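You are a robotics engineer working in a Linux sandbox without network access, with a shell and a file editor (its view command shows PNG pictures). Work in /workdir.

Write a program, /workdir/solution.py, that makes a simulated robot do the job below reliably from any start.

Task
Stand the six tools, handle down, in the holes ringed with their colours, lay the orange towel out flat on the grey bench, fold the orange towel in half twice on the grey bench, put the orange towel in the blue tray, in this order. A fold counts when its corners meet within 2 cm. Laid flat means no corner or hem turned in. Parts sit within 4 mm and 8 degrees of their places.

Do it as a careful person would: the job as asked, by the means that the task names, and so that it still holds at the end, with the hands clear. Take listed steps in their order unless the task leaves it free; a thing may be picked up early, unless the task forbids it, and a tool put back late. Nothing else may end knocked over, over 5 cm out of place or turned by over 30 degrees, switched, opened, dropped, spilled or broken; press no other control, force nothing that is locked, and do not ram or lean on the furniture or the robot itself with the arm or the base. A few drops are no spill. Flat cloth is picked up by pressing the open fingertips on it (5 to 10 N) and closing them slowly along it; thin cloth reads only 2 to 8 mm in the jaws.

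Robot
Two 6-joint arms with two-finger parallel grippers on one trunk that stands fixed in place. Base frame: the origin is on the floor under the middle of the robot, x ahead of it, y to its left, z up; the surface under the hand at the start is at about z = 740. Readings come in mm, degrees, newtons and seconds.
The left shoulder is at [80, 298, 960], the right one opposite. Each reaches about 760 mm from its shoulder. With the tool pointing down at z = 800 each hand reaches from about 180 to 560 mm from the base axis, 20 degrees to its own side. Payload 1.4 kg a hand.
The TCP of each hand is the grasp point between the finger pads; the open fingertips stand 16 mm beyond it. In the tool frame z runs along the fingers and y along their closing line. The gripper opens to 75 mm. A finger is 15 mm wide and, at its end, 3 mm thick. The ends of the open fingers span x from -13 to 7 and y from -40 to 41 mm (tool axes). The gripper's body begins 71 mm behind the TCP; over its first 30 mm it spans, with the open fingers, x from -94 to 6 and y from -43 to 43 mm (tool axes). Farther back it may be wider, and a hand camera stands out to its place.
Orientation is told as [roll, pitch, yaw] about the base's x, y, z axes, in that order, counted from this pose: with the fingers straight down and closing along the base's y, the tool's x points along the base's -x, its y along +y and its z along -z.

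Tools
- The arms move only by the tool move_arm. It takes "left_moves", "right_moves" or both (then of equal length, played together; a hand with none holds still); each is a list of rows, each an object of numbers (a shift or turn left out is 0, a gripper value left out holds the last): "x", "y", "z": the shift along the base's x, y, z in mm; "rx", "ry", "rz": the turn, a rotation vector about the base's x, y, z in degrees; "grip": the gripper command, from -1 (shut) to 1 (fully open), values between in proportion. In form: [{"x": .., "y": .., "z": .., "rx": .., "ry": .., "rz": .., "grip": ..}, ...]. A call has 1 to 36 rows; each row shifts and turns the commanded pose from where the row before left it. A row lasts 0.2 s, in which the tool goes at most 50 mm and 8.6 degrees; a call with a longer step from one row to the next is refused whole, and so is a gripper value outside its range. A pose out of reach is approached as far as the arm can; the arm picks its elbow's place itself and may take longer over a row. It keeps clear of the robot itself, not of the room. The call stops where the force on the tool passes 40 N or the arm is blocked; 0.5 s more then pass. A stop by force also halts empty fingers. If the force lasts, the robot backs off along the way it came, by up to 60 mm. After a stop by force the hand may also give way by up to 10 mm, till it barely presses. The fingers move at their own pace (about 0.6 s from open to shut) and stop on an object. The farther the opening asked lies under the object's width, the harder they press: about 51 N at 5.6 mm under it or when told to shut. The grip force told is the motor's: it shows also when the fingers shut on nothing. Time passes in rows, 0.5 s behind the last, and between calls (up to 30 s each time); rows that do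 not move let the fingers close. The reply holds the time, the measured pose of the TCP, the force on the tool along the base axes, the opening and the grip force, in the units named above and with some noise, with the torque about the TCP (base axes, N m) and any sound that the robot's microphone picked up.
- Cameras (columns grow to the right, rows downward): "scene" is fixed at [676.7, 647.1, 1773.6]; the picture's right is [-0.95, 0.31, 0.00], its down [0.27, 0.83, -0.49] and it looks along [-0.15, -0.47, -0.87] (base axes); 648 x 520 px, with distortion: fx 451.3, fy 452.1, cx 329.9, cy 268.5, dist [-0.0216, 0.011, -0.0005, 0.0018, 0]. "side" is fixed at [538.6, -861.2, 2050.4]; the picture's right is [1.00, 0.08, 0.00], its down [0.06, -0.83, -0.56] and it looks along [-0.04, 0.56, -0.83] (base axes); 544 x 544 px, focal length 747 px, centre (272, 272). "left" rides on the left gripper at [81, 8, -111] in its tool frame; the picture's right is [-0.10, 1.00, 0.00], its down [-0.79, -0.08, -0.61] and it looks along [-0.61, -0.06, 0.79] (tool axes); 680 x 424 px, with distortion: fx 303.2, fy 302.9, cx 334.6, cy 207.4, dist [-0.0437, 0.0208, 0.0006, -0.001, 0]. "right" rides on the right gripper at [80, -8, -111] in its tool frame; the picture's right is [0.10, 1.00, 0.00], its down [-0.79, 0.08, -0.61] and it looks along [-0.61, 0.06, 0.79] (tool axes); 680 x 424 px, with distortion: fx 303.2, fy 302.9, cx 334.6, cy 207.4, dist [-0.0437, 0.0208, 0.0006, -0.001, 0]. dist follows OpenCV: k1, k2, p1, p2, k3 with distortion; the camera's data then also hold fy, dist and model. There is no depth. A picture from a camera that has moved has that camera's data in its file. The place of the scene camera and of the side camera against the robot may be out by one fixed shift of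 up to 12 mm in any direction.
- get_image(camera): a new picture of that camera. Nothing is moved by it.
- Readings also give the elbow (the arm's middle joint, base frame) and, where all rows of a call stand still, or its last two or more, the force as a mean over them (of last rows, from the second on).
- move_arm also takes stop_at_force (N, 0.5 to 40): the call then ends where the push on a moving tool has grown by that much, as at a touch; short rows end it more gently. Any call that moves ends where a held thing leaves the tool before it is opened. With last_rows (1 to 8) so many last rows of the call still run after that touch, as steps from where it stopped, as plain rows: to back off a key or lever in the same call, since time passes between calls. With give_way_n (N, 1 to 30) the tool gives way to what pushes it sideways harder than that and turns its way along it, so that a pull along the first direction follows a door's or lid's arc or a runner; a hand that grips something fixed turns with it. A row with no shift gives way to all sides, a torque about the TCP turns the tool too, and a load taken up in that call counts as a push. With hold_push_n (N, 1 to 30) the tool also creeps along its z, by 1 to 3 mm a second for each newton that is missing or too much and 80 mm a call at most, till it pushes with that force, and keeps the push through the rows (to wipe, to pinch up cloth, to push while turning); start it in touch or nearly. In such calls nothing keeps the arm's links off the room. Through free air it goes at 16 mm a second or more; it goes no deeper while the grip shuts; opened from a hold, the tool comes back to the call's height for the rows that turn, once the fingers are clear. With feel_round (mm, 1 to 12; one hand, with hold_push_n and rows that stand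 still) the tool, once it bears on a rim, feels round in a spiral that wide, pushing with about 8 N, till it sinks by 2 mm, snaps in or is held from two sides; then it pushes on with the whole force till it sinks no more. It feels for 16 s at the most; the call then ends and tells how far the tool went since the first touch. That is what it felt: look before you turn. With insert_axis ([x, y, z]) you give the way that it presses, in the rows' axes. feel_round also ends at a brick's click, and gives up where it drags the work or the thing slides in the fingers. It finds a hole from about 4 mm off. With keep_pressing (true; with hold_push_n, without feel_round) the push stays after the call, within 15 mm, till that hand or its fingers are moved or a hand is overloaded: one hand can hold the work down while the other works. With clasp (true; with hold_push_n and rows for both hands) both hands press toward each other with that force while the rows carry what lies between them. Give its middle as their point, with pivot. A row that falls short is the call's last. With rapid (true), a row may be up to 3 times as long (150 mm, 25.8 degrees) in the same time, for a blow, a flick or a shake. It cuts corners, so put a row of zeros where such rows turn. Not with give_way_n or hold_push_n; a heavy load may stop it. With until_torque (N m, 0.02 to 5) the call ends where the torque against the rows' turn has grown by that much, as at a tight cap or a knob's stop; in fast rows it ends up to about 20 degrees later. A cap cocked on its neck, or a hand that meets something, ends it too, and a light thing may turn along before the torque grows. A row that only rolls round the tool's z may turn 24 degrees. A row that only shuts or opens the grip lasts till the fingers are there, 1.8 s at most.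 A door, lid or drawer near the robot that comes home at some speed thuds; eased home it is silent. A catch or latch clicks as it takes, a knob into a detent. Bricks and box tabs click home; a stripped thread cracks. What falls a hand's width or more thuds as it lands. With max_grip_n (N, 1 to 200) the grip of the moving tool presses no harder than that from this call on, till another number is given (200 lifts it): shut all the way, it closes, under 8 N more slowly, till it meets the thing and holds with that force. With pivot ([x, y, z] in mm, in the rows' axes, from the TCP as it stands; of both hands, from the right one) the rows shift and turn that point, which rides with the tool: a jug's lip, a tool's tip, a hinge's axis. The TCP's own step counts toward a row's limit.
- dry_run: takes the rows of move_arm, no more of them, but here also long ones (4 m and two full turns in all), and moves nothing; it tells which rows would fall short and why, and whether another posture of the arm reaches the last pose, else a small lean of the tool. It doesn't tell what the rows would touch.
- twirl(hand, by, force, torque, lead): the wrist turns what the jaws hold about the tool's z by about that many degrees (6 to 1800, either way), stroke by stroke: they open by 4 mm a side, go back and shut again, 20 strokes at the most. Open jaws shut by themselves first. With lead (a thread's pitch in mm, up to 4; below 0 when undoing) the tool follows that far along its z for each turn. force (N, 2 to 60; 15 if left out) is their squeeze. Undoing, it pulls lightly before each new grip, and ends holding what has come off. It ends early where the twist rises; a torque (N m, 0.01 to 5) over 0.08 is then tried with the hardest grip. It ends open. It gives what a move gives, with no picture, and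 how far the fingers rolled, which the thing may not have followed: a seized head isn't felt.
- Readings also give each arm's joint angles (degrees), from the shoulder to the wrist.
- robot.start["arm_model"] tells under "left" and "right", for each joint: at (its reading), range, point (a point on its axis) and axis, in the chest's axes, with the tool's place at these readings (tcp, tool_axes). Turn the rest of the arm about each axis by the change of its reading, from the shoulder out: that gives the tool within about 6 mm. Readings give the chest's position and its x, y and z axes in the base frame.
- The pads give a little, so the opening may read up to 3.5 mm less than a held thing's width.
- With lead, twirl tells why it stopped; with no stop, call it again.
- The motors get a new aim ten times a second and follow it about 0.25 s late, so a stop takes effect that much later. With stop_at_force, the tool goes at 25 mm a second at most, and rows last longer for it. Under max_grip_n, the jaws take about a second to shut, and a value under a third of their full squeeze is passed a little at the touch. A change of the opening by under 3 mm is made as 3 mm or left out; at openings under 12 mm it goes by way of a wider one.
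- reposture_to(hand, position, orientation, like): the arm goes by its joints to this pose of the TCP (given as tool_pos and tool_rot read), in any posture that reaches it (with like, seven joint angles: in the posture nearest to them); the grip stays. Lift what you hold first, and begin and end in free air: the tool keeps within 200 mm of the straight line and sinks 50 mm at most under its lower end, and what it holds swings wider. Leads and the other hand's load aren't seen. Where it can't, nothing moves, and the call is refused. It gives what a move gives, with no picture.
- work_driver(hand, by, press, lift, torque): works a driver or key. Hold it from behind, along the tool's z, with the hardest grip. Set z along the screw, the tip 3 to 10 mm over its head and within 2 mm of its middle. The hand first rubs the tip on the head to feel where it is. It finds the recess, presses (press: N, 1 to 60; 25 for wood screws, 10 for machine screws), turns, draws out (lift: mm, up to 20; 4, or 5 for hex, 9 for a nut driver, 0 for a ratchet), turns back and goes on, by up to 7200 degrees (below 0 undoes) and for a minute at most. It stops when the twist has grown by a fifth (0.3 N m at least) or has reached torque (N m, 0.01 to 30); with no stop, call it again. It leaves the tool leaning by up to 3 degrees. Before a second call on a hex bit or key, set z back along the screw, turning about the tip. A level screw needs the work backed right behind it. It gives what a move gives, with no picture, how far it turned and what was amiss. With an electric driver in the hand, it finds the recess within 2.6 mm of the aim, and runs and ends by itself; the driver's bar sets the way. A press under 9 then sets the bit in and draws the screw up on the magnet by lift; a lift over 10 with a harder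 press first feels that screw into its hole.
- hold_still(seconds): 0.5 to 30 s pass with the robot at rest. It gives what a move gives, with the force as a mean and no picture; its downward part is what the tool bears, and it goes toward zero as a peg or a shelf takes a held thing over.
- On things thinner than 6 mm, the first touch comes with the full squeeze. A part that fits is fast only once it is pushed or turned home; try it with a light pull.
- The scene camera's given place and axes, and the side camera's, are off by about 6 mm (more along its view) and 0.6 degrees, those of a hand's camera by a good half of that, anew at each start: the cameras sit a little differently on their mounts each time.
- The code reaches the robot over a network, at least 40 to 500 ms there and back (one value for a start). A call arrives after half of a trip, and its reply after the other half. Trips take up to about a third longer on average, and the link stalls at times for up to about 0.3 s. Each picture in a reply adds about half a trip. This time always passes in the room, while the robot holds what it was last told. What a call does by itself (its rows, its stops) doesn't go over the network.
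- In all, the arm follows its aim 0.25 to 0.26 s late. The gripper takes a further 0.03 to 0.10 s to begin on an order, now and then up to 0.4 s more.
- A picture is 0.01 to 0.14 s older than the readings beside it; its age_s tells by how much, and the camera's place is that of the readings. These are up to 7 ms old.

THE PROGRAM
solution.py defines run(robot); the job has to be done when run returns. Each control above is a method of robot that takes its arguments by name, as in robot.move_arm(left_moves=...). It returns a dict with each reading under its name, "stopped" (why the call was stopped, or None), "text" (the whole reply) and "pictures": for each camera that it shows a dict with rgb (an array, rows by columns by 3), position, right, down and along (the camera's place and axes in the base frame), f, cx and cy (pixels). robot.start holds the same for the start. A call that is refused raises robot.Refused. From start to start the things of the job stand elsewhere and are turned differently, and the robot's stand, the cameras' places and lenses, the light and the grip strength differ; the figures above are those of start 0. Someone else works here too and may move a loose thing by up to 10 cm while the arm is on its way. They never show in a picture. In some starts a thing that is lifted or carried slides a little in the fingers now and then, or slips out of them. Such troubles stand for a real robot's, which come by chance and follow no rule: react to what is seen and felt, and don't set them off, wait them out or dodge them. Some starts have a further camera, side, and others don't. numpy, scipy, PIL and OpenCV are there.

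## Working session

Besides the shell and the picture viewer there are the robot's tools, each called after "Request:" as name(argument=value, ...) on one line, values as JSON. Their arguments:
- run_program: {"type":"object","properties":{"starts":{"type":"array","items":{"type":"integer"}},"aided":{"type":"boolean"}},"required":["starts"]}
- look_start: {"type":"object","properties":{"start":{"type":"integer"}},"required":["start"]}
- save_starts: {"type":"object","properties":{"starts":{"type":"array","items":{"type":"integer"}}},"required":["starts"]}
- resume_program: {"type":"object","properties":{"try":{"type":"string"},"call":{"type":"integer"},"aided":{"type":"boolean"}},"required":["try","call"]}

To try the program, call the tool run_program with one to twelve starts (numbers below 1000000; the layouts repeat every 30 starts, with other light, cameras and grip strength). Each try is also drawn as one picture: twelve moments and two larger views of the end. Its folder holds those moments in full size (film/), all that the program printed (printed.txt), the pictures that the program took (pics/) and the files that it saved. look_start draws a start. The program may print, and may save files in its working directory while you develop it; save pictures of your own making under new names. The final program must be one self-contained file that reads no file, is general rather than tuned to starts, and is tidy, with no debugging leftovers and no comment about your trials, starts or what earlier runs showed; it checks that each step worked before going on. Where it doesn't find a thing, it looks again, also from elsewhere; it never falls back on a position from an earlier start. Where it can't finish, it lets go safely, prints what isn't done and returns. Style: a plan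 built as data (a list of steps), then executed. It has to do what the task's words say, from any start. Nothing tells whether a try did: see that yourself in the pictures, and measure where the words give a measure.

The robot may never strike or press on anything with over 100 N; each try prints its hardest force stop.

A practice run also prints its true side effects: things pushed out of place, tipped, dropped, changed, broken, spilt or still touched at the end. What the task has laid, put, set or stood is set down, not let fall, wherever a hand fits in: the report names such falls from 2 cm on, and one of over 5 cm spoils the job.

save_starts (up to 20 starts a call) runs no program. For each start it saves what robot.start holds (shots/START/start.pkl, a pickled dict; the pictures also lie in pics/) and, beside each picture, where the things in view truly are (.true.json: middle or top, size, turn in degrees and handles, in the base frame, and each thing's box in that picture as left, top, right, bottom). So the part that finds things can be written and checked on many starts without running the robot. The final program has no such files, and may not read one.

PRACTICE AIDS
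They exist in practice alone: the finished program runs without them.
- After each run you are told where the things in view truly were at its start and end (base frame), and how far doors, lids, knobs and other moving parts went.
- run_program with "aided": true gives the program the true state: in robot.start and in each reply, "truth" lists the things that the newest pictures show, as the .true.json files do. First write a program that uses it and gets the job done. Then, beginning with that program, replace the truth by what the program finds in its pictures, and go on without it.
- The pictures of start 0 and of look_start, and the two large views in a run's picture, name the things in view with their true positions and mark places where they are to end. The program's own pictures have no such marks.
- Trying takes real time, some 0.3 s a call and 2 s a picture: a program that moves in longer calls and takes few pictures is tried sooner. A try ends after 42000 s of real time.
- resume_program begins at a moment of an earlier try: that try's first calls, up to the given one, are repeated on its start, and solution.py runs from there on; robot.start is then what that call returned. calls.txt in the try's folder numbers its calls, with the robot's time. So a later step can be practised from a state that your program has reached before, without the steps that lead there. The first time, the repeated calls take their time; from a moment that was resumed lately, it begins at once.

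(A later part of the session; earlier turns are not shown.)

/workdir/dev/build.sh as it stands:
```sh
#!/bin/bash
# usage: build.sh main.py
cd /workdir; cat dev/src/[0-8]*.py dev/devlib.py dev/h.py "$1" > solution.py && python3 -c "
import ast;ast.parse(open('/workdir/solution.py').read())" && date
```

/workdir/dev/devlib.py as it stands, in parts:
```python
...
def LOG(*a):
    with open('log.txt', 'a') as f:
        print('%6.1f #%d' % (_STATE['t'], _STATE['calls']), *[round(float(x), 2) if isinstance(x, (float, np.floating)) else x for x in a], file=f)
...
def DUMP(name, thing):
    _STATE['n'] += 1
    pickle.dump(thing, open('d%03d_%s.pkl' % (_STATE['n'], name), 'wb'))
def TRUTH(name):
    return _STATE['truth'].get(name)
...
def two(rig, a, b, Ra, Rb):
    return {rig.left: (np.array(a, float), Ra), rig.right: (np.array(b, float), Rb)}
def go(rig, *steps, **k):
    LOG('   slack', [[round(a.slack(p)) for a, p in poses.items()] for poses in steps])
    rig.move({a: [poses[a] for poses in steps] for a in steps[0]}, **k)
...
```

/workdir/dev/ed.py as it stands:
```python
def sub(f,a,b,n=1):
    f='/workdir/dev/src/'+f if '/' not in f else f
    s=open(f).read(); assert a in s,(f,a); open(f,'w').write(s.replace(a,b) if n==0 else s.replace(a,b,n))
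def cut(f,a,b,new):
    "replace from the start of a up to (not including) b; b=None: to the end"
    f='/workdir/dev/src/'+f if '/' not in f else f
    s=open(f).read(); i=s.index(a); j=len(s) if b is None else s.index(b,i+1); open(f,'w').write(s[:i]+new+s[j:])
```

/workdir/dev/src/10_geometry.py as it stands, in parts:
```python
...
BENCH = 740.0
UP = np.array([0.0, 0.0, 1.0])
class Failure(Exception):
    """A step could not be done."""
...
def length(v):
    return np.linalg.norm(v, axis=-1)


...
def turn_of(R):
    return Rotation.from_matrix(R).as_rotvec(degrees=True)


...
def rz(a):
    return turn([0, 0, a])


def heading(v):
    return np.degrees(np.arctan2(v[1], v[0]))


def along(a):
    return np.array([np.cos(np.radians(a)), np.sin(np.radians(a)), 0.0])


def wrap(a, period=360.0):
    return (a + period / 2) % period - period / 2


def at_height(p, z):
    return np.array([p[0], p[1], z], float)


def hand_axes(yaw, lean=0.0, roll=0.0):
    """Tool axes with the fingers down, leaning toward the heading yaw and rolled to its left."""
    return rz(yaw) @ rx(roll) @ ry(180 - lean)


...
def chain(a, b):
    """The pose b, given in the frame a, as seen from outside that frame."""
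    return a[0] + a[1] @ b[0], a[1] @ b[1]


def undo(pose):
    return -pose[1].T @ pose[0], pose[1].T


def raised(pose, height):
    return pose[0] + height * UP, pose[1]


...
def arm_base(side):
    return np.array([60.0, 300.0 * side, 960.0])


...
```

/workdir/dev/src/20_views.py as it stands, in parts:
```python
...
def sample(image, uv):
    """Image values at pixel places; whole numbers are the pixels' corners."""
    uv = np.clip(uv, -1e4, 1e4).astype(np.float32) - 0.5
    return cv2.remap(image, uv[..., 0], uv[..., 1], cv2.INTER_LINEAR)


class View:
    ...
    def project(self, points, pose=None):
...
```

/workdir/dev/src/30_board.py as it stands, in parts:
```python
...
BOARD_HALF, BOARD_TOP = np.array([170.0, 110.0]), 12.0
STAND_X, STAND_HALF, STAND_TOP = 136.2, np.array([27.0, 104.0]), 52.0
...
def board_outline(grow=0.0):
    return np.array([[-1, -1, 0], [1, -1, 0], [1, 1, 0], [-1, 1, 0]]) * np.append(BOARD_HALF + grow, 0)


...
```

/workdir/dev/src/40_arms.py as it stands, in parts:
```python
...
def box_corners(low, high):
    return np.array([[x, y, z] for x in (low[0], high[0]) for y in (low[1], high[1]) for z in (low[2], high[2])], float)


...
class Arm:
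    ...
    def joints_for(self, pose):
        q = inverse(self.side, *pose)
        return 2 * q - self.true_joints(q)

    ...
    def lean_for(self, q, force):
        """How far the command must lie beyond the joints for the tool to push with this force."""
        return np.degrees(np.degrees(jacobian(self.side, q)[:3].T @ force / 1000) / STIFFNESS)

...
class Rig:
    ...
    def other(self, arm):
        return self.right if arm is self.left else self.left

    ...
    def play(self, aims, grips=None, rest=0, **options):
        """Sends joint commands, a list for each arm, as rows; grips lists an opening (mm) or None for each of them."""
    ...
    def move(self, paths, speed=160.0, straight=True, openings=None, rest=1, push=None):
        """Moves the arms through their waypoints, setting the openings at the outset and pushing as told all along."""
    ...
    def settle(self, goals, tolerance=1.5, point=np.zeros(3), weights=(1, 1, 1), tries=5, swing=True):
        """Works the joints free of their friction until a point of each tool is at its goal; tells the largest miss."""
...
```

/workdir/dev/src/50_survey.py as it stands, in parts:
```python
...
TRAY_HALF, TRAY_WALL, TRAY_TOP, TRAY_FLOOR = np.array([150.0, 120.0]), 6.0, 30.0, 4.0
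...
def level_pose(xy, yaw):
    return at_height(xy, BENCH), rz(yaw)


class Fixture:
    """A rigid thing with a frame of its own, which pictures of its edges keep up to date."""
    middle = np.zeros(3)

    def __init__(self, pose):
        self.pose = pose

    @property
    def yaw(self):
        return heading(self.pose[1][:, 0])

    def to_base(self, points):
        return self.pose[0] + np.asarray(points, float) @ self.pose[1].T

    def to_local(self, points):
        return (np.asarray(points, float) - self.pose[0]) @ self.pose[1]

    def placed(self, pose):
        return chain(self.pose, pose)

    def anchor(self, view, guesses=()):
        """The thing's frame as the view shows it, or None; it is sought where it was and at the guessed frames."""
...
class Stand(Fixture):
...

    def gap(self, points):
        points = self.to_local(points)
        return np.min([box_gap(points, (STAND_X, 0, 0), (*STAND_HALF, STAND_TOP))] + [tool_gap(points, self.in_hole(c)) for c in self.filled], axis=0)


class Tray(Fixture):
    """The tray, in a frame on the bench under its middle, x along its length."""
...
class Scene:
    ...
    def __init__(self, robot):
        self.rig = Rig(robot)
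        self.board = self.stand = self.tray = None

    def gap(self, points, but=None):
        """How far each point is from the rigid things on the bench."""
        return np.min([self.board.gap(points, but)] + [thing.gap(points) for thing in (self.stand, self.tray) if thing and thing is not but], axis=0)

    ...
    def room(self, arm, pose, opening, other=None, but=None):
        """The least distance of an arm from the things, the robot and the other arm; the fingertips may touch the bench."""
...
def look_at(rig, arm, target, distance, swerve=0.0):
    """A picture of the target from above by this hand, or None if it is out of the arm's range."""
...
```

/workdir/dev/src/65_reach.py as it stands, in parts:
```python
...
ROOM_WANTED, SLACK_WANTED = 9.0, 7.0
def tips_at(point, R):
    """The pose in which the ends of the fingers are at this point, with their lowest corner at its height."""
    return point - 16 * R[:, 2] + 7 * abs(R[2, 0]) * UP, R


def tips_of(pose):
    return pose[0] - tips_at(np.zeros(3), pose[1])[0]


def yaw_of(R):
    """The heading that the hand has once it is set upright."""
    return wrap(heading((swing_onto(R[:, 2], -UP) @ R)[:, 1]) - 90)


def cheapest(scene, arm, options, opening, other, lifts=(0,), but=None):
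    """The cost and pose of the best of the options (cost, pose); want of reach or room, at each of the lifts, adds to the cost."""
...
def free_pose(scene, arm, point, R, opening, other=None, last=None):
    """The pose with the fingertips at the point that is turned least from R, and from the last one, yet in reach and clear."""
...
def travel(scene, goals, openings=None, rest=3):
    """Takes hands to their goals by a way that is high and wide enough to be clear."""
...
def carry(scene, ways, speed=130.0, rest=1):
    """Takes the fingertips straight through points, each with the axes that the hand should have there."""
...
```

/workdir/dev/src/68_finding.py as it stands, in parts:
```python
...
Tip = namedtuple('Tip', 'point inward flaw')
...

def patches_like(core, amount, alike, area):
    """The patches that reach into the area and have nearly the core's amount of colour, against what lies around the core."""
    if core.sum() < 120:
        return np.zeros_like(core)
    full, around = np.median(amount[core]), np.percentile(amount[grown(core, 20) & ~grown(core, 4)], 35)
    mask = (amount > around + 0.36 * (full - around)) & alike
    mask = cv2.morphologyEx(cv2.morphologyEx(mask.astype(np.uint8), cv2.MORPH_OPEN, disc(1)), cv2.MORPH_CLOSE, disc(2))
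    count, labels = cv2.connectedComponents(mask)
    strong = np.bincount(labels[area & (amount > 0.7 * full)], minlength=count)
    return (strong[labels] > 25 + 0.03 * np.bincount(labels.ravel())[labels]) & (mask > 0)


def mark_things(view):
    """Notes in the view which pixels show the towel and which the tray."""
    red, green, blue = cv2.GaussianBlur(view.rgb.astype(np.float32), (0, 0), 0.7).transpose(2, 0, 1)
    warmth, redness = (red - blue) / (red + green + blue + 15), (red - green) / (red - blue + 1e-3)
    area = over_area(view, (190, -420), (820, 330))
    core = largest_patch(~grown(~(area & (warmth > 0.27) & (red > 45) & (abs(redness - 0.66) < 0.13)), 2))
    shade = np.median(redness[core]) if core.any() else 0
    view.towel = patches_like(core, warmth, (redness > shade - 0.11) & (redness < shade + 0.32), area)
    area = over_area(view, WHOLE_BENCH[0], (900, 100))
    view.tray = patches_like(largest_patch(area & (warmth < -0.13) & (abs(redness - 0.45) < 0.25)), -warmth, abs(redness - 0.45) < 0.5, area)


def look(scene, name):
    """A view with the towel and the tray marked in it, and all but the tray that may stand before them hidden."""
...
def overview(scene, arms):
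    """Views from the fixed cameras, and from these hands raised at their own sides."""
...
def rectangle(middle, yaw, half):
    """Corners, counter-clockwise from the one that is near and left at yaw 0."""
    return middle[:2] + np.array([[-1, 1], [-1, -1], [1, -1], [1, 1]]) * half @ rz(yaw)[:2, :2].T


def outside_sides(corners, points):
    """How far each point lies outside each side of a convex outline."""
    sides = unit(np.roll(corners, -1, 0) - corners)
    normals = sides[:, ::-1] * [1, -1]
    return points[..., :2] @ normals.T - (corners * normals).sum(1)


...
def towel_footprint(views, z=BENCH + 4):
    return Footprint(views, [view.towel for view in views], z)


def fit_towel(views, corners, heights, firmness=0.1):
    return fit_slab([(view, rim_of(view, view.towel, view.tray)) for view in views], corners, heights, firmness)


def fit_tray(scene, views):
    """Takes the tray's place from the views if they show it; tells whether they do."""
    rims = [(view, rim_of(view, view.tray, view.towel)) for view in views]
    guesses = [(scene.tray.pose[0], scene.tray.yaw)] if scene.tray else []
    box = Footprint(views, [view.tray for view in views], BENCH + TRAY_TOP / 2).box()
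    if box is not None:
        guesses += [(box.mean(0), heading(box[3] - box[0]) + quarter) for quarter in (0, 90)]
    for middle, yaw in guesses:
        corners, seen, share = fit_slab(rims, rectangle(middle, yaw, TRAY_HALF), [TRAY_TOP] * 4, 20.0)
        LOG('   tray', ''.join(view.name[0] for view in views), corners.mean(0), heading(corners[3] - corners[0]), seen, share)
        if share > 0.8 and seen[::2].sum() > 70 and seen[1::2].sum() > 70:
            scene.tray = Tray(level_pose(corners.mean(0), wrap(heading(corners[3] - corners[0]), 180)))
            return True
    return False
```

View /workdir/dev/m.png

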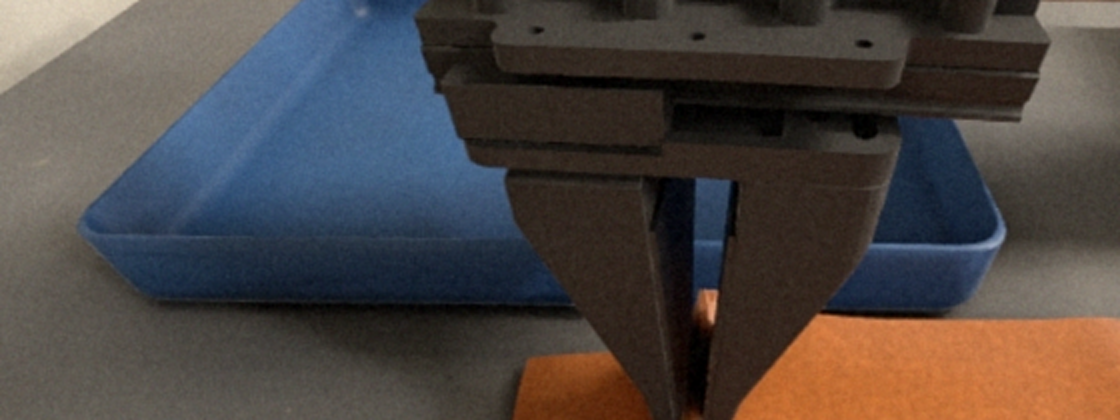

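```bash
cd /workdir/dev; python3 - <<'E'
from ed import *
sub('68_finding.py',"[TRAY_TOP] * 4, 20.0)","[TRAY_TOP] * 4, 0.6)")
sub('68_finding.py',"if share > 0.8 and seen","if share > 0.65 and seen")
sub('68_finding.py',"def patches_like(core, amount, alike, area):","def patches_like(core, amount, least, alike, area):")
sub('68_finding.py',"around + 0.36 * (full","around + least * (full")
sub('68_finding.py',"patches_like(core, warmth, (red","patches_like(core, warmth, 0.36, (red")
sub('68_finding.py',"-warmth, abs(redness - 0.45) < 0.5, area)","-warmth, 0.28, abs(redness - 0.45) < 0.5, area)")
sub('68_finding.py',"have nearly the core's amount of colour, against","have the least share of the core's amount of colour, against")
sub('68_finding.py','''            scene.tray = Tray(level_pose(corners.mean(0), wrap(heading(corners[3] - corners[0]), 180)))
''','''            scene.tray = Tray(frame_of(corners))
''')
sub('68_finding.py','''def outside_sides(''','''def frame_of(corners):
    """The level frame in the middle of a rectangle, with x within a quarter turn of the base's."""
    return level_pose(corners.mean(0), wrap(heading(corners[2] + corners[3] - corners[0] - corners[1]), 180))


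def sizes_of(corners):
    """The lengths of the near, right, far and left side."""
    return length(np.roll(corners, -1, 0) - corners)


def outside_sides(''')
sub('50_survey.py','''    def gap(self, points):
        points = self.to_local(points)
        wall =''','''    @property
    def corners(self):
        return rectangle(self.pose[0], self.yaw, TRAY_HALF)

    def gap(self, points):
        points = self.to_local(points)
        wall =''')
sub('50_survey.py','''        self.board = self.stand = self.tray = None
''','''        self.board = self.stand = self.tray = None
        self.workplace = np.array([260.0, 0.0])  # the middle of the flat towel's near hem
        self.tray_moved = np.zeros(3)  # the shift and turn that the robot has given the tray
        self.holds = {}  # for each hand with cloth, its axes while the cloth runs from it along the base's x
''')
E
cat > src/70_cloth.py <<'E'


# ---------------------------------------------------------------- handling cloth

TOWEL_LENGTH, TOWEL_WIDTH, LAYER = 400.0, 300.0, 6.0
# A tip is pinched along its middle line, with the outer finger on the bench beside it.
TIP_OPENING, TIP_DEPTH = 60.0, 47.0


def pinch(rig, grips, opening, force=4.0):
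    """Presses the open fingertips on the cloth, closes them slowly along it, and checks that they hold some.

    grips gives each arm's pose in touch with the bench, and how far the hand is to shift while it closes."""
    poses = {arm: pose for arm, (pose, _) in grips.items()}
    rig.move({arm: [raised(pose, 24)] for arm, pose in poses.items()}, speed=110, openings=dict.fromkeys(grips, opening), rest=2)
    rig.settle({arm: raised(pose, 24) for arm, pose in poses.items()}, 1.6, 16 * UP, (1, 1, 0.3), tries=3)
    rig.move({arm: [raised(pose, 3)] for arm, pose in poses.items()}, speed=45, rest=1)
    LOG('  low', *[x for arm, pose in poses.items() for x in (tips_of(arm.pose) - tips_of(pose), arm.force)])
    for _ in range(3):
        widths = np.append(np.linspace(min(max(arm.width for arm in grips), opening), 13, 9), 0)
        aims = {}
        for arm, ((p, R), shift) in grips.items():
            track = [arm.joints_for((p + UP + shift * (1 - w / opening), R)) for w in np.append(widths[0], widths)]
            aims[arm] = [a + arm.lean_for(q, -(force + 0.3 * (k % 2)) * UP) for k, (a, q) in enumerate(zip(arm.aims(track), track))]
        if rig.play(aims, dict.fromkeys(grips, [None, None, *widths[1:]]), rest=3):
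            break
    LOG('  shut', *[x for arm, (pose, shift) in grips.items() for x in (tips_of(arm.pose) - tips_of(pose) - shift, arm.force, arm.width)], CORNERS())
    check_holding(grips)


def holds_cloth(arm):
    return 1.0 < arm.width < 25


def check_holding(arms):
    for arm in arms:
        if not holds_cloth(arm):
            raise Failure('the towel is not in the %s hand' % arm.name)


def carry_cloth(scene, ways, speed=130.0, rest=1):
    done = carry(scene, ways, speed, rest)
    check_holding(ways)
    if not done:
        raise Failure('the arms were stopped: %s' % scene.rig.stopped)


def draw(scene, ways, speed=130.0, rest=1):
    """Takes held tips through points, each given against the workplace with the heading in which the cloth runs from the hand."""
    origin = at_height(scene.workplace, BENCH)
    carry_cloth(scene, {arm: [(origin + point, rz(inward) @ scene.holds[arm]) for point, inward in way] for arm, way in ways.items()}, speed, rest)


def let_go(scene, ways, opening):
    """Opens the hands while they take their first step, and moves them on; ways lists each hand's shifts from where it is."""
    rig = scene.rig
    poses = {arm: arm.pose for arm in ways}
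    rig.move({arm: [(poses[arm][0] + way[0], poses[arm][1])] for arm, way in ways.items()}, speed=60, openings=dict.fromkeys(ways, opening), rest=3)
    carry(scene, {arm: [(tips_of(poses[arm]) + shift, poses[arm][1]) for shift in way[1:]] for arm, way in ways.items()}, speed=90, rest=0)


def tip_pose(scene, arm, tip, later):
    """The cost and pose for pinching a tip; later lists places and headings of the cloth that the wrist has to follow."""
    point = tip.point + (TIP_DEPTH - TIP_OPENING / 2) * along(tip.inward) + floor_under(scene, tip.point) * UP
    swing, options = heading(point - arm_base(arm.side)), []
    for yaw in tip.inward + np.arange(-180, 180, 10):
        rolls = [swing + wrap(yaw - swing) + wrap(inward - tip.inward) - heading(place - arm_base(arm.side)) for place, inward in later]
        cost = abs(wrap(yaw + 90 - tip.inward, 180)) + sum(0.7 * max(abs(roll) - 95, 0) for roll in rolls)
        options += [(cost + 0.4 * abs(lean), tips_at(point, hand_axes(yaw, lean))) for lean in (0, 8, 16, 22, 28, 33, 38, 43, -8, -16) if cost < 60]
    return cheapest(scene, arm, options, TIP_OPENING, scene.rig.other(arm).pose, (0, 70))


def floor_under(scene, point):
    """The height above the bench of what lies under a point."""
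    on_board = (abs(scene.board.to_local(point)[:2]) < BOARD_HALF).all()
    return BOARD_TOP if on_board else TRAY_FLOOR * (abs(scene.tray.to_local(point)[:2]) < TRAY_HALF).all()


def take_tip(scene, arm, tip, later=()):
    """Looks at a tip from close by, pinches it and lifts it a little."""
    rig = scene.rig
    cost, pose = tip_pose(scene, arm, tip, later)
    if cost > 150:
        raise Failure('the %s hand cannot get at the towel' % arm.name)
    travel(scene, {arm: raised(pose, 70)}, {arm: TIP_OPENING}, rest=4)
    view = look(scene, arm.name)
    DUMP('tip', [view])
    seen = min(towel_footprint([view]).tips(), key=lambda t: length(t.point - tip.point), default=None)
    LOG('  tip', arm.name, tip.point, tip.inward, cost, yaw_of(pose[1]), 'seen', *(seen or ()), CORNERS())
    if seen and length(seen.point - tip.point) < 35:
        tip = seen
        cost, pose = tip_pose(scene, arm, tip, later)
    elif not sample(view.towel.astype(np.float32), view.project([[tip.point + 30 * along(tip.inward)]])).all():
        raise Failure('the towel has moved')
    if cost > 150:
        raise Failure('the %s hand cannot get at the towel' % arm.name)
    if length(turn_of(pose[1] @ arm.pose[1].T)) > 25:
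        travel(scene, {arm: raised(pose, 70)}, rest=0)
    pinch(rig, {arm: (pose, 8 * along(tip.inward))}, TIP_OPENING)
    scene.holds[arm] = hand_axes(yaw_of(pose[1]) - tip.inward)
    carry_cloth(scene, {arm: [(tips_of(pose) + 45 * UP + 20 * along(tip.inward), pose[1])]}, rest=0)


def put_down(scene):
    """Lowers what the hands hold onto the free bench, and lets go."""
    arms = [arm for arm in scene.rig.arms.values() if holds_cloth(arm)]
    ways = {}
    for arm in arms:
        tips = tips_of(arm.pose)
        place = np.clip(tips[:2] - scene.workplace, (60, -100), (260, 100))
        if len(arms) > 1:
            place[1] = 100 * arm.side
        place = at_height(scene.workplace + place, BENCH + 30)
        ways[arm] = [(at_height(place, max(tips[2], BENCH + 90)), arm.pose[1]), (place, hand_axes(yaw_of(arm.pose[1])))]
    if arms:
        carry(scene, ways, speed=110)
        let_go(scene, dict.fromkeys(arms, [8 * UP, 110 * UP]), 45)
E
cat > src/72_tray.py <<'E'


# ---------------------------------------------------------------- making room between the board and the tray

WALL_OPENING = 40.0


def find_tray(scene, views):
    """Finds the tray in the views or, failing that, from several places of the right hand."""
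    for xy in ((450, -320), (330, -300), (560, -330), (450, -150), (450, -480), None):
        if fit_tray(scene, views):
            return
        views = [look(scene, 'right')] if xy and look_at(scene.rig, scene.rig.right, at_height(xy, BENCH), 430) else []
    raise Failure('the tray is not in view')


def wall_grip(scene, goal, towel):
    """The hand's pose, in the tray's frame, that takes a wall clear of the towel and can take it to the goal."""
    tray, arm, options = scene.tray, scene.rig.right, []
    for normal, (out, half) in zip((0, 90, 180, 270), (TRAY_HALF, TRAY_HALF[::-1]) * 2):
        for s in np.arange(-120, 121, 20):
            point = (out - TRAY_WALL / 2) * along(normal) + s * along(normal + 90)
            near_towel = towel.covered[length(towel.plan.xy - tray.to_base(point)[:2]) < 45].any()
            options += [(0.15 * abs(s) + 0.6 * abs(lean) + 15 * (normal % 180 == 0) + 100 * near_towel, tips_at(point + 13 * UP, hand_axes(normal + yaw, lean)))
                        for yaw in (-90, 90) for lean in (0, 10, 20, 30, -10) if abs(s) < half - 25]
    for _, grip in sorted(options, key=lambda option: option[0]):
        poses = [raised(chain(frame, grip), lift) for frame in (tray.pose, goal) for lift in (0, 70)]
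        if all(arm.slack(pose) > SLACK_WANTED for pose in poses) and all(scene.room(arm, pose, WALL_OPENING, but=tray) > 12 for pose in poses):
            return grip
    raise Failure('the hand cannot get at the tray')


def shift_tray(scene, goal, towel):
    """Slides the tray by its wall to the goal."""
    rig, arm, before = scene.rig, scene.rig.right, scene.tray.pose
    grip = wall_grip(scene, goal, towel)
    travel(scene, {arm: raised(scene.tray.placed(grip), 70)}, {arm: WALL_OPENING}, rest=4)
    view = look(scene, 'right')
    DUMP('wall', [view])
    if not fit_tray(scene, [view]) or length(scene.tray.pose[0] - before[0]) > 20:
        raise Failure('the tray has moved')
    tray = scene.tray
    rig.move({arm: [raised(tray.placed(grip), 30)]}, speed=90, rest=2)
    rig.settle({arm: raised(tray.placed(grip), 30)}, 2.5, tries=2)
    rig.move({arm: [tray.placed(grip)]}, speed=50, rest=2)
    rig.grip([arm], [26, 13, 0], rest=2)
    LOG('  wall', arm.width, grip[0], goal[0], arm.force)
    if 0.8 < arm.width < 9:
        held = chain(undo(arm.pose), tray.pose)
        rig.move({arm: [raised(chain(goal, undo(held)), 2)]}, speed=60, rest=3)
        moved = chain(arm.pose, held)
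        scene.tray = Tray(level_pose(moved[0], heading(moved[1][:, 0])))
        scene.tray_moved += np.append(moved[0][:2] - tray.pose[0][:2], wrap(scene.tray.yaw - tray.yaw))
    let_go(scene, {arm: [2 * UP, 70 * UP]}, 30)


def plan_workplace(scene):
    """Chooses where the towel is to lie; returns where the tray has to go for that, or None."""
    board, tray = scene.board.to_base(board_outline()), scene.tray
    left, right = min(board[:, 1].min(), scene.stand.to_base(box_corners((STAND_X - 27, -110, 0), (STAND_X + 27, 110, 0)))[:, 1].min()), tray.corners[:, 1].max()
    half = TOWEL_WIDTH / 2
    y = min(left - half - 28, max(right + half + 45, 0))
    scene.workplace = np.array([np.clip(min(board[:, 0].min(), tray.corners[:, 0].min()) + 8, 245, 275), y])
    LOG('workplace', scene.workplace, left, right)
    if right > y - half - 30:
        return level_pose((tray.pose[0][0], min(y - half - 45 - TRAY_HALF[1], tray.pose[0][1])), 0)
    return None


def make_room(scene):
    """Sees to it that the towel has room to lie flat; returns fresh views of the bench."""
    rig = scene.rig
    for _ in range(4):
        views = overview(scene, [rig.left, rig.right])
        DUMP('over', views)
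        find_tray(scene, views[1:3])
        goal = plan_workplace(scene)
        if goal is None:
            return views
        try:
            shift_tray(scene, goal, towel_footprint(views))
        except Failure as failure:
            LOG('TROUBLE', failure)
    raise Failure('the tray leaves no room for the towel')


def return_tray(scene):
    """Puts the tray back if it had to make much room."""
    rig = scene.rig
    for _ in range(4):
        if length(scene.tray_moved[:2]) < 20 and abs(scene.tray_moved[2]) < 10:
            return
        views = overview(scene, [rig.right])
        find_tray(scene, views[:2])
        try:
            shift_tray(scene, level_pose(scene.tray.pose[0][:2] - scene.tray_moved[:2], scene.tray.yaw - scene.tray_moved[2]), towel_footprint(views, BENCH + 15))
        except Failure as failure:
            LOG('TROUBLE', failure)
    raise Failure('the tray is not back in its place')
E
cat > src/74_flatten.py <<'E'


# ---------------------------------------------------------------- laying the towel flat
# Hung by one corner, the towel shows the opposite one; held by both and trailed, it shows the other two.

DIAGONAL_HEADING = 120.0
EDGE_INSET = TIP_DEPTH / np.sqrt(2)


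def first_tip(scene, footprint):
    """The hand and the tip with which to pick the towel up."""
    rig, cells = scene.rig, footprint.plan.xy[footprint.covered]
    if len(cells) < 300:
        raise Failure('the towel is not in view')
    middle = at_height(cells.mean(0), BENCH)
    ends = [at_height(cells[(cells @ along(a)[:2]).argmax()], BENCH) for a in range(0, 360, 45)]
    tips = footprint.tips() + [Tip(end, heading(middle - end), 0.8) for end in ends]
    options = [(tip_pose(scene, arm, tip, ())[0] + 250 * tip.flaw - 0.5 * length(tip.point - middle) + 90 * (arm is rig.left), arm, tip)
               for tip in tips for arm in (rig.right, rig.left)]
    LOG('  tips', [(int(c), a.name[0], t.point[:2].astype(int).tolist(), round(float(t.flaw), 2)) for c, a, t in sorted(options, key=lambda o: o[0])[:4] if c < 1e4])
    return min(options, key=lambda option: option[0])[1:]


def trail(scene, arm):
    """Lets the towel hang from one hand and trails it on the bench; returns its end, and how far that is from the hand."""
    side, inward = arm.side, -35 * arm.side
    draw(scene, {arm: [((220, 0, 280), inward), ((300, -50 * side, 495), inward)]}, speed=170, rest=6)
    draw(scene, {arm: [((200, 20 * side, 370), inward), ((30, 140 * side, 220), inward)]}, rest=0)
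    views = overview(scene, [scene.rig.other(arm)])
    DUMP('trail', views)
    hand, footprint = tips_of(arm.pose), towel_footprint(views)
    ahead = lambda tip: (tip.point - hand) @ along(inward)
    end = max(footprint.tips(), key=ahead, default=None)
    LOG('  trail', hand, *(end or ()), end and ahead(end), CORNERS())
    return end, length((end.point - hand)[:2]) if end and ahead(end) > 0 else 0


def take_diagonal(scene, views):
    """Ends with opposite corners in the two hands; returns how far apart the hands may go."""
    rig = scene.rig
    for _ in range(4):
        arm, tip = first_tip(scene, towel_footprint(views))
        take_tip(scene, arm, tip)
        end, distance = trail(scene, arm)
        if arm is rig.right and distance > 240:
            origin = at_height(scene.workplace, BENCH)
            take_tip(scene, rig.left, end, [(origin + [0, 130, 0], DIAGONAL_HEADING - 180), (origin + [35, 115, 0], -45)])
            return min(400 + 0.75 * (distance - 320), 400)
        put_down(scene)
        views = overview(scene, [rig.left, rig.right])
    raise Failure('the towel does not hang out')


def take_edge(scene, span):
    """From the hold by opposite corners, takes the right hand to the corner that shares a short hem with the left one."""
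    rig, origin = scene.rig, at_height(scene.workplace, BENCH)
    across, ahead = along(DIAGONAL_HEADING), along(DIAGONAL_HEADING - 90)

    def both(*way):
        return {arm: [(np.array([90, -40, height]) + s * ahead + arm.side * (span - slack) / 2 * across, DIAGONAL_HEADING - 90 - 90 * arm.side)
                      for s, height, slack in way] for arm in rig.arms.values()}

    draw(scene, both((60, 320, 25), (-15, 290, 0)), rest=4)
    LOG('  diagonal', rig.left.width, rig.right.width, CORNERS())
    draw(scene, both((20, 230, 5), (165, 120, 60)), speed=90)
    draw(scene, {rig.right: [((300, -80, 22), DIAGONAL_HEADING)]}, speed=90)
    let_go(scene, {rig.right: [8 * UP, 100 * UP - 30 * across]}, 40)
    expected = origin + [60, 10, 0]
    R = hand_axes(75, 0)
    travel(scene, {rig.right: free_pose(scene, rig.right, expected + [25, -40, 130], R, TIP_OPENING, rig.left.pose)}, {rig.right: TIP_OPENING}, rest=4)
    views = [look(scene, name) for name in ['right', *rig.fixed]]
    DUMP('tips', views)
    tips = towel_footprint(views).tips()
    LOG('  tips', [(t.point[:2].astype(int).tolist(), int(t.inward), round(float(t.flaw), 2)) for t in tips], 'expected', expected, CORNERS())
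    tips = [tip for tip in tips if length(tip.point - expected) < 90 and abs(wrap(tip.inward - heading(ahead))) < 70]
    if not tips:
        raise Failure('no free corner shows')
    take_tip(scene, rig.right, min(tips, key=lambda tip: length(tip.point - expected)), [(origin + [450, -115, 0], 10), (origin + [35, -115, 0], 45)])


def lay_by_edge(scene):
    """Lets the towel hang by the short hem and draws it down toward the robot, so that it lies flat."""
    arms, half = scene.rig.arms.values(), TOWEL_WIDTH / 2 - EDGE_INSET + 3

    def both(*way):
        return {arm: [((EDGE_INSET + x, arm.side * (half - slack), height), -inward * arm.side) for x, height, slack, inward in way] for arm in arms}

    draw(scene, both((120, 200, 8, 50), (250, 380, 3, 30), (417, 415, 0, 20)), rest=6)
    LOG('  edge', *[arm.width for arm in arms], CORNERS())
    DUMP('edge', [look(scene, 'scene')])
    draw(scene, both((345, 350, 0, 20), (32, 35, 0, 40), (0, 10, 0, 45)), speed=110, rest=2)
    LOG('  down', *[arm.width for arm in arms], CORNERS())
    let_go(scene, {arm: [np.array([-3, 3 * arm.side, 6]), np.array([-12, 12 * arm.side, 70])] for arm in arms}, 40)


def find_slab(scene, views, heights, low, high):
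    """The corners of the towel, if it lies as a rectangle whose length and width are within these bounds; else None."""
    footprint = towel_footprint(views, BENCH + np.mean(heights) / 2)
    box = footprint.box()
    if box is None:
        return None
    corners, seen, share = fit_towel(views, box, heights, 0.08)
    sizes = sizes_of(corners).reshape(2, 2)[:, ::-1]
    lack = cdist(corners, footprint.plan.xy[~footprint.bare]).min(1)
    LOG('  slab', corners.astype(int).tolist(), sizes.ravel(), seen, share, 'lack', lack, CORNERS())
    return corners if (sizes > low).all() and (sizes < high).all() and share > 0.75 and lack.max() < 8 + max(heights) else None


def find_flat(scene, views):
    return find_slab(scene, views, [LAYER] * 4, (0.95 * TOWEL_LENGTH, 0.94 * TOWEL_WIDTH), (1.08 * TOWEL_LENGTH, 1.08 * TOWEL_WIDTH))


def lay_flat(scene):
    """Spreads the towel out on the workplace, whatever state it is in."""
    take_edge(scene, take_diagonal(scene, make_room(scene)))
    lay_by_edge(scene)
    views = overview(scene, list(scene.rig.arms.values()))
    DUMP('flat', views)
    scene.towel = find_flat(scene, views)
    if scene.towel is None:
        raise Failure('the towel does not lie flat')
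E
cat >> devlib.py <<'E'
def CORNERS():
    o = TRUTH('orange towel') or {}
    return '| %s %s' % (str(np.array(o.get('own_corners', [])).astype(int).tolist()).replace(' ', ''), o.get('lies_open'))
E
sed -i 's/^        self.holds = {}/        self.towel = None  # its corners, while it lies flat or folded\n&/' src/50_survey.py; grep -n "truth" ../runs/047_start6/printed.txt | head -3; sed -n 1,12p ../runs/047_start6/calls.txt | cut -c1-200
```

```text
1 3.6 s move_arm
2 3.6 s get_image
3 3.8 s get_image
4 3.9 s get_image
5 9.9 s move_arm
6 10.0 s get_image
7 12.8 s move_arm
8 12.8 s get_image
9 16.8 s move_arm
10 16.9 s get_image
11 19.5 s move_arm
12 19.5 s get_image
```

```bash
cd /workdir; ls; ls dev dev/src; wc -l dev/src/*.py dev/devlib.py dev/t6.py; cat dev/build.sh; cat dev/t6.py; cat dev/devlib.py
```

```text
dev
pics
runs
shots
solution.py
start0
dev:
G.pkl
a1.py
a2.py
a3.py
a4.py
a5.py
a6.py
a7.py
a8.py
a9.py
b1.py
b2.py
b3.py
b4.py
b5.py
b6.py
b7.py
b8.py
build.sh
c1.py
c2.py
c3.py
c4.py
c5.py
crop.py
d1.py
d2.py
devlib.py
e1.py
ed.py
env.py
f1.py
f2.py
fits.pkl
g1.py
h.py
kin0.py
last.sh
lay.py
layouts.py
m.png
m1.png
m2.png
mont.py
show.py
src
t1.py
t2.py
t3.py
t4.py
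t5.py
t6.py
vis0.py
z.py

dev/src:
10_geometry.py
20_views.py
30_board.py
40_arms.py
50_survey.py
60_tools.py
65_reach.py
68_finding.py
70_cloth.py
72_tray.py
74_flatten.py
76_fold.py
90_plan.py
   149 dev/src/10_geometry.py
   112 dev/src/20_views.py
   206 dev/src/30_board.py
   248 dev/src/40_arms.py
   285 dev/src/50_survey.py
   361 dev/src/60_tools.py
    94 dev/src/65_reach.py
   203 dev/src/68_finding.py
   117 dev/src/70_cloth.py
    99 dev/src/72_tray.py
    99 dev/src/74_flatten.py
   153 dev/src/76_fold.py
    49 dev/src/90_plan.py
    89 dev/devlib.py
    11 dev/t6.py
  2275 total
#!/bin/bash
# usage: build.sh main.py
cd /workdir; cat dev/src/[0-9]*.py dev/devlib.py "$1" > solution.py && python3 -c "
import ast;ast.parse(open('/workdir/solution.py').read())" && date
def run(robot):
    robot = Spy(robot)
    scene = Scene(robot); rig = scene.rig
    survey(scene)
    scene.stand.filled = set(COLOURS); scene.board.lying = {}
    withdraw(rig)
    CHECKPOINT('surveyed', scene)
    VAR.update(stop=1, high=(105, 195)[int(robot.start['left_tool_pos'][0] * 10) % 2])
    LOG(VAR)
    left = execute(scene, [Step('', lambda s: 0, None, 1)] + build_plan(scene)[6:])
    LOG('LEFT', [s.name for s in left])


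# ======== development helpers (not part of the final program)
import copy, os, pickle, time, traceback
np.set_printoptions(precision=1, suppress=True, linewidth=220)
_STATE = dict(t=0.0, calls=0, truth={}, n=0)
def LOG(*a):
    with open('log.txt', 'a') as f:
        print('%6.1f #%d' % (_STATE['t'], _STATE['calls']), *[round(float(x), 2) if isinstance(x, (float, np.floating)) else x for x in a], file=f)
def SAVE(name, image):
    _STATE['n'] += 1
    cv2.imwrite('d%03d_%s.png' % (_STATE['n'], name), np.ascontiguousarray(image[..., ::-1]) if image.ndim == 3 else image)
def DUMP(name, thing):
    _STATE['n'] += 1
    pickle.dump(thing, open('d%03d_%s.pkl' % (_STATE['n'], name), 'wb'))
def TRUTH(name):
    return _STATE['truth'].get(name)
def ALIAS():
    import sys, types
    m = types.ModuleType('<run_path>'); m.__dict__.update(globals()); sys.modules['<run_path>'] = m
def _slim(self):
    d = dict(self.__dict__); d.pop('lab', None); d['free'] = d['free'].astype(np.uint8); return d
def _fat(self, d):
    self.__dict__.update(d); self.free = self.free.astype(np.float32); self.lab = cv2.cvtColor(self.rgb.astype(np.float32) / 255, cv2.COLOR_RGB2Lab)
View.__getstate__, View.__setstate__ = _slim, _fat
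class Spy:
    def __init__(self, robot):
        ALIAS()
        self._r = robot; self.start = robot.start; self.Refused = robot.Refused
        self._see(robot.start)
    def _see(self, r):
        _STATE['t'] = r.get('t', _STATE['t'])
        for o in r.get('truth', []):
            if 'top' in o: _STATE.setdefault('places', {})[o['name']] = o
            if 'centre' in o: _STATE['truth'][o['name']] = o
        odd = {k: v for k, v in r.items() if not any(s in k for s in ('tool_', 'ft_force', 'torque', 'gripper_', 'joint angles', 'elbow', 'chest', 'truth', 'pictures', 'text', 'arm_model', 'joints allow', 'mean force', 'taken', 'stops so far', 'stopped in')) and k != 't' and v}
        if odd: LOG('  REPLY', odd)
    def __getattr__(self, name):
        def call(**k):
            r = getattr(self._r, name)(**k)
            _STATE['calls'] += 1
            self._see(r)
            return r
        return call
def CHECKPOINT(tag, scene, *things):
    robot, scene.rig.robot = scene.rig.robot, None
    pickle.dump((scene, things), open('cp_%d.pkl' % _STATE['calls'], 'wb'))
    scene.rig.robot = robot
    LOG('checkpoint', tag)
def RESTORE(robot, path):
    scene, things = pickle.load(open(path, 'rb'))
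    scene.rig.robot = robot
    if getattr(scene, 'tray', None) is None:
        scene.tray = None
    _STATE['calls'] = int(path.split('_')[-1][:-4])
    return (scene, *things)
def TOWEL():
    o = TRUTH('orange towel')
    return np.array(o['own_corners'])
def SNAP(rig, tag, names=None):
    views = [rig.look(n) for n in (names or rig.fixed)]
    DUMP(tag, views)
    o = TRUTH('orange towel') or {}
    LOG('SNAP', _STATE['n'], tag, np.array(o.get('own_corners', [])).astype(int).tolist(), o.get('lies_open'), o.get('top_z'), {k: v for k, v in o.items() if k not in ('name', 'centre', 'corners', 'own_corners', 'lies_open', 'top_z', 'box')})
    return views
def TRUE_TRAY(scene):
    o = TRUTH('blue tray') or _STATE['places']['blue tray']
    scene.tray = Tray(level_pose(o.get('centre', o.get('top')), wrap(o['yaw'] + 90, 180)))
def P(*a): return np.array(a, float)
def two(rig, a, b, Ra, Rb):
    return {rig.left: (np.array(a, float), Ra), rig.right: (np.array(b, float), Rb)}
def go(rig, *steps, **k):
    LOG('   slack', [[round(a.slack(p)) for a, p in poses.items()] for poses in steps])
    rig.move({a: [poses[a] for poses in steps] for a in steps[0]}, **k)
def VARIANT(base, variants):
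    "the variant for this try, by the number of its folder"
    import glob
    n = max(int(os.path.basename(d)[:3]) for d in glob.glob('/workdir/runs/[0-9]*'))
    LOG('VARIANT', n, os.getcwd(), variants[(n - base) % len(variants)])
    return variants[(n - base) % len(variants)]
def CORNERS():
    o = TRUTH('orange towel') or {}
    return '| %s %s' % (str(np.array(o.get('own_corners', [])).astype(int).tolist()).replace(' ', ''), o.get('lies_open'))
VAR = {}
def REPORT():
    o = TRUTH('orange towel'); t = TRUTH('blue tray')
    if not o: return ''
    c = np.array(o['own_corners']); d = cdist(c[:, :2], c[:, :2]); order = c[:, 2].argsort()
    return 'open %s top %s pairs %s by height %s tray %s' % (o.get('lies_open'), o.get('top_z'), d[np.triu_indices(4, 1)].round(), (c[order] - c[order[0]] * [1, 1, 0]).astype(int).tolist(), t and (t['centre'], t['yaw']))
```

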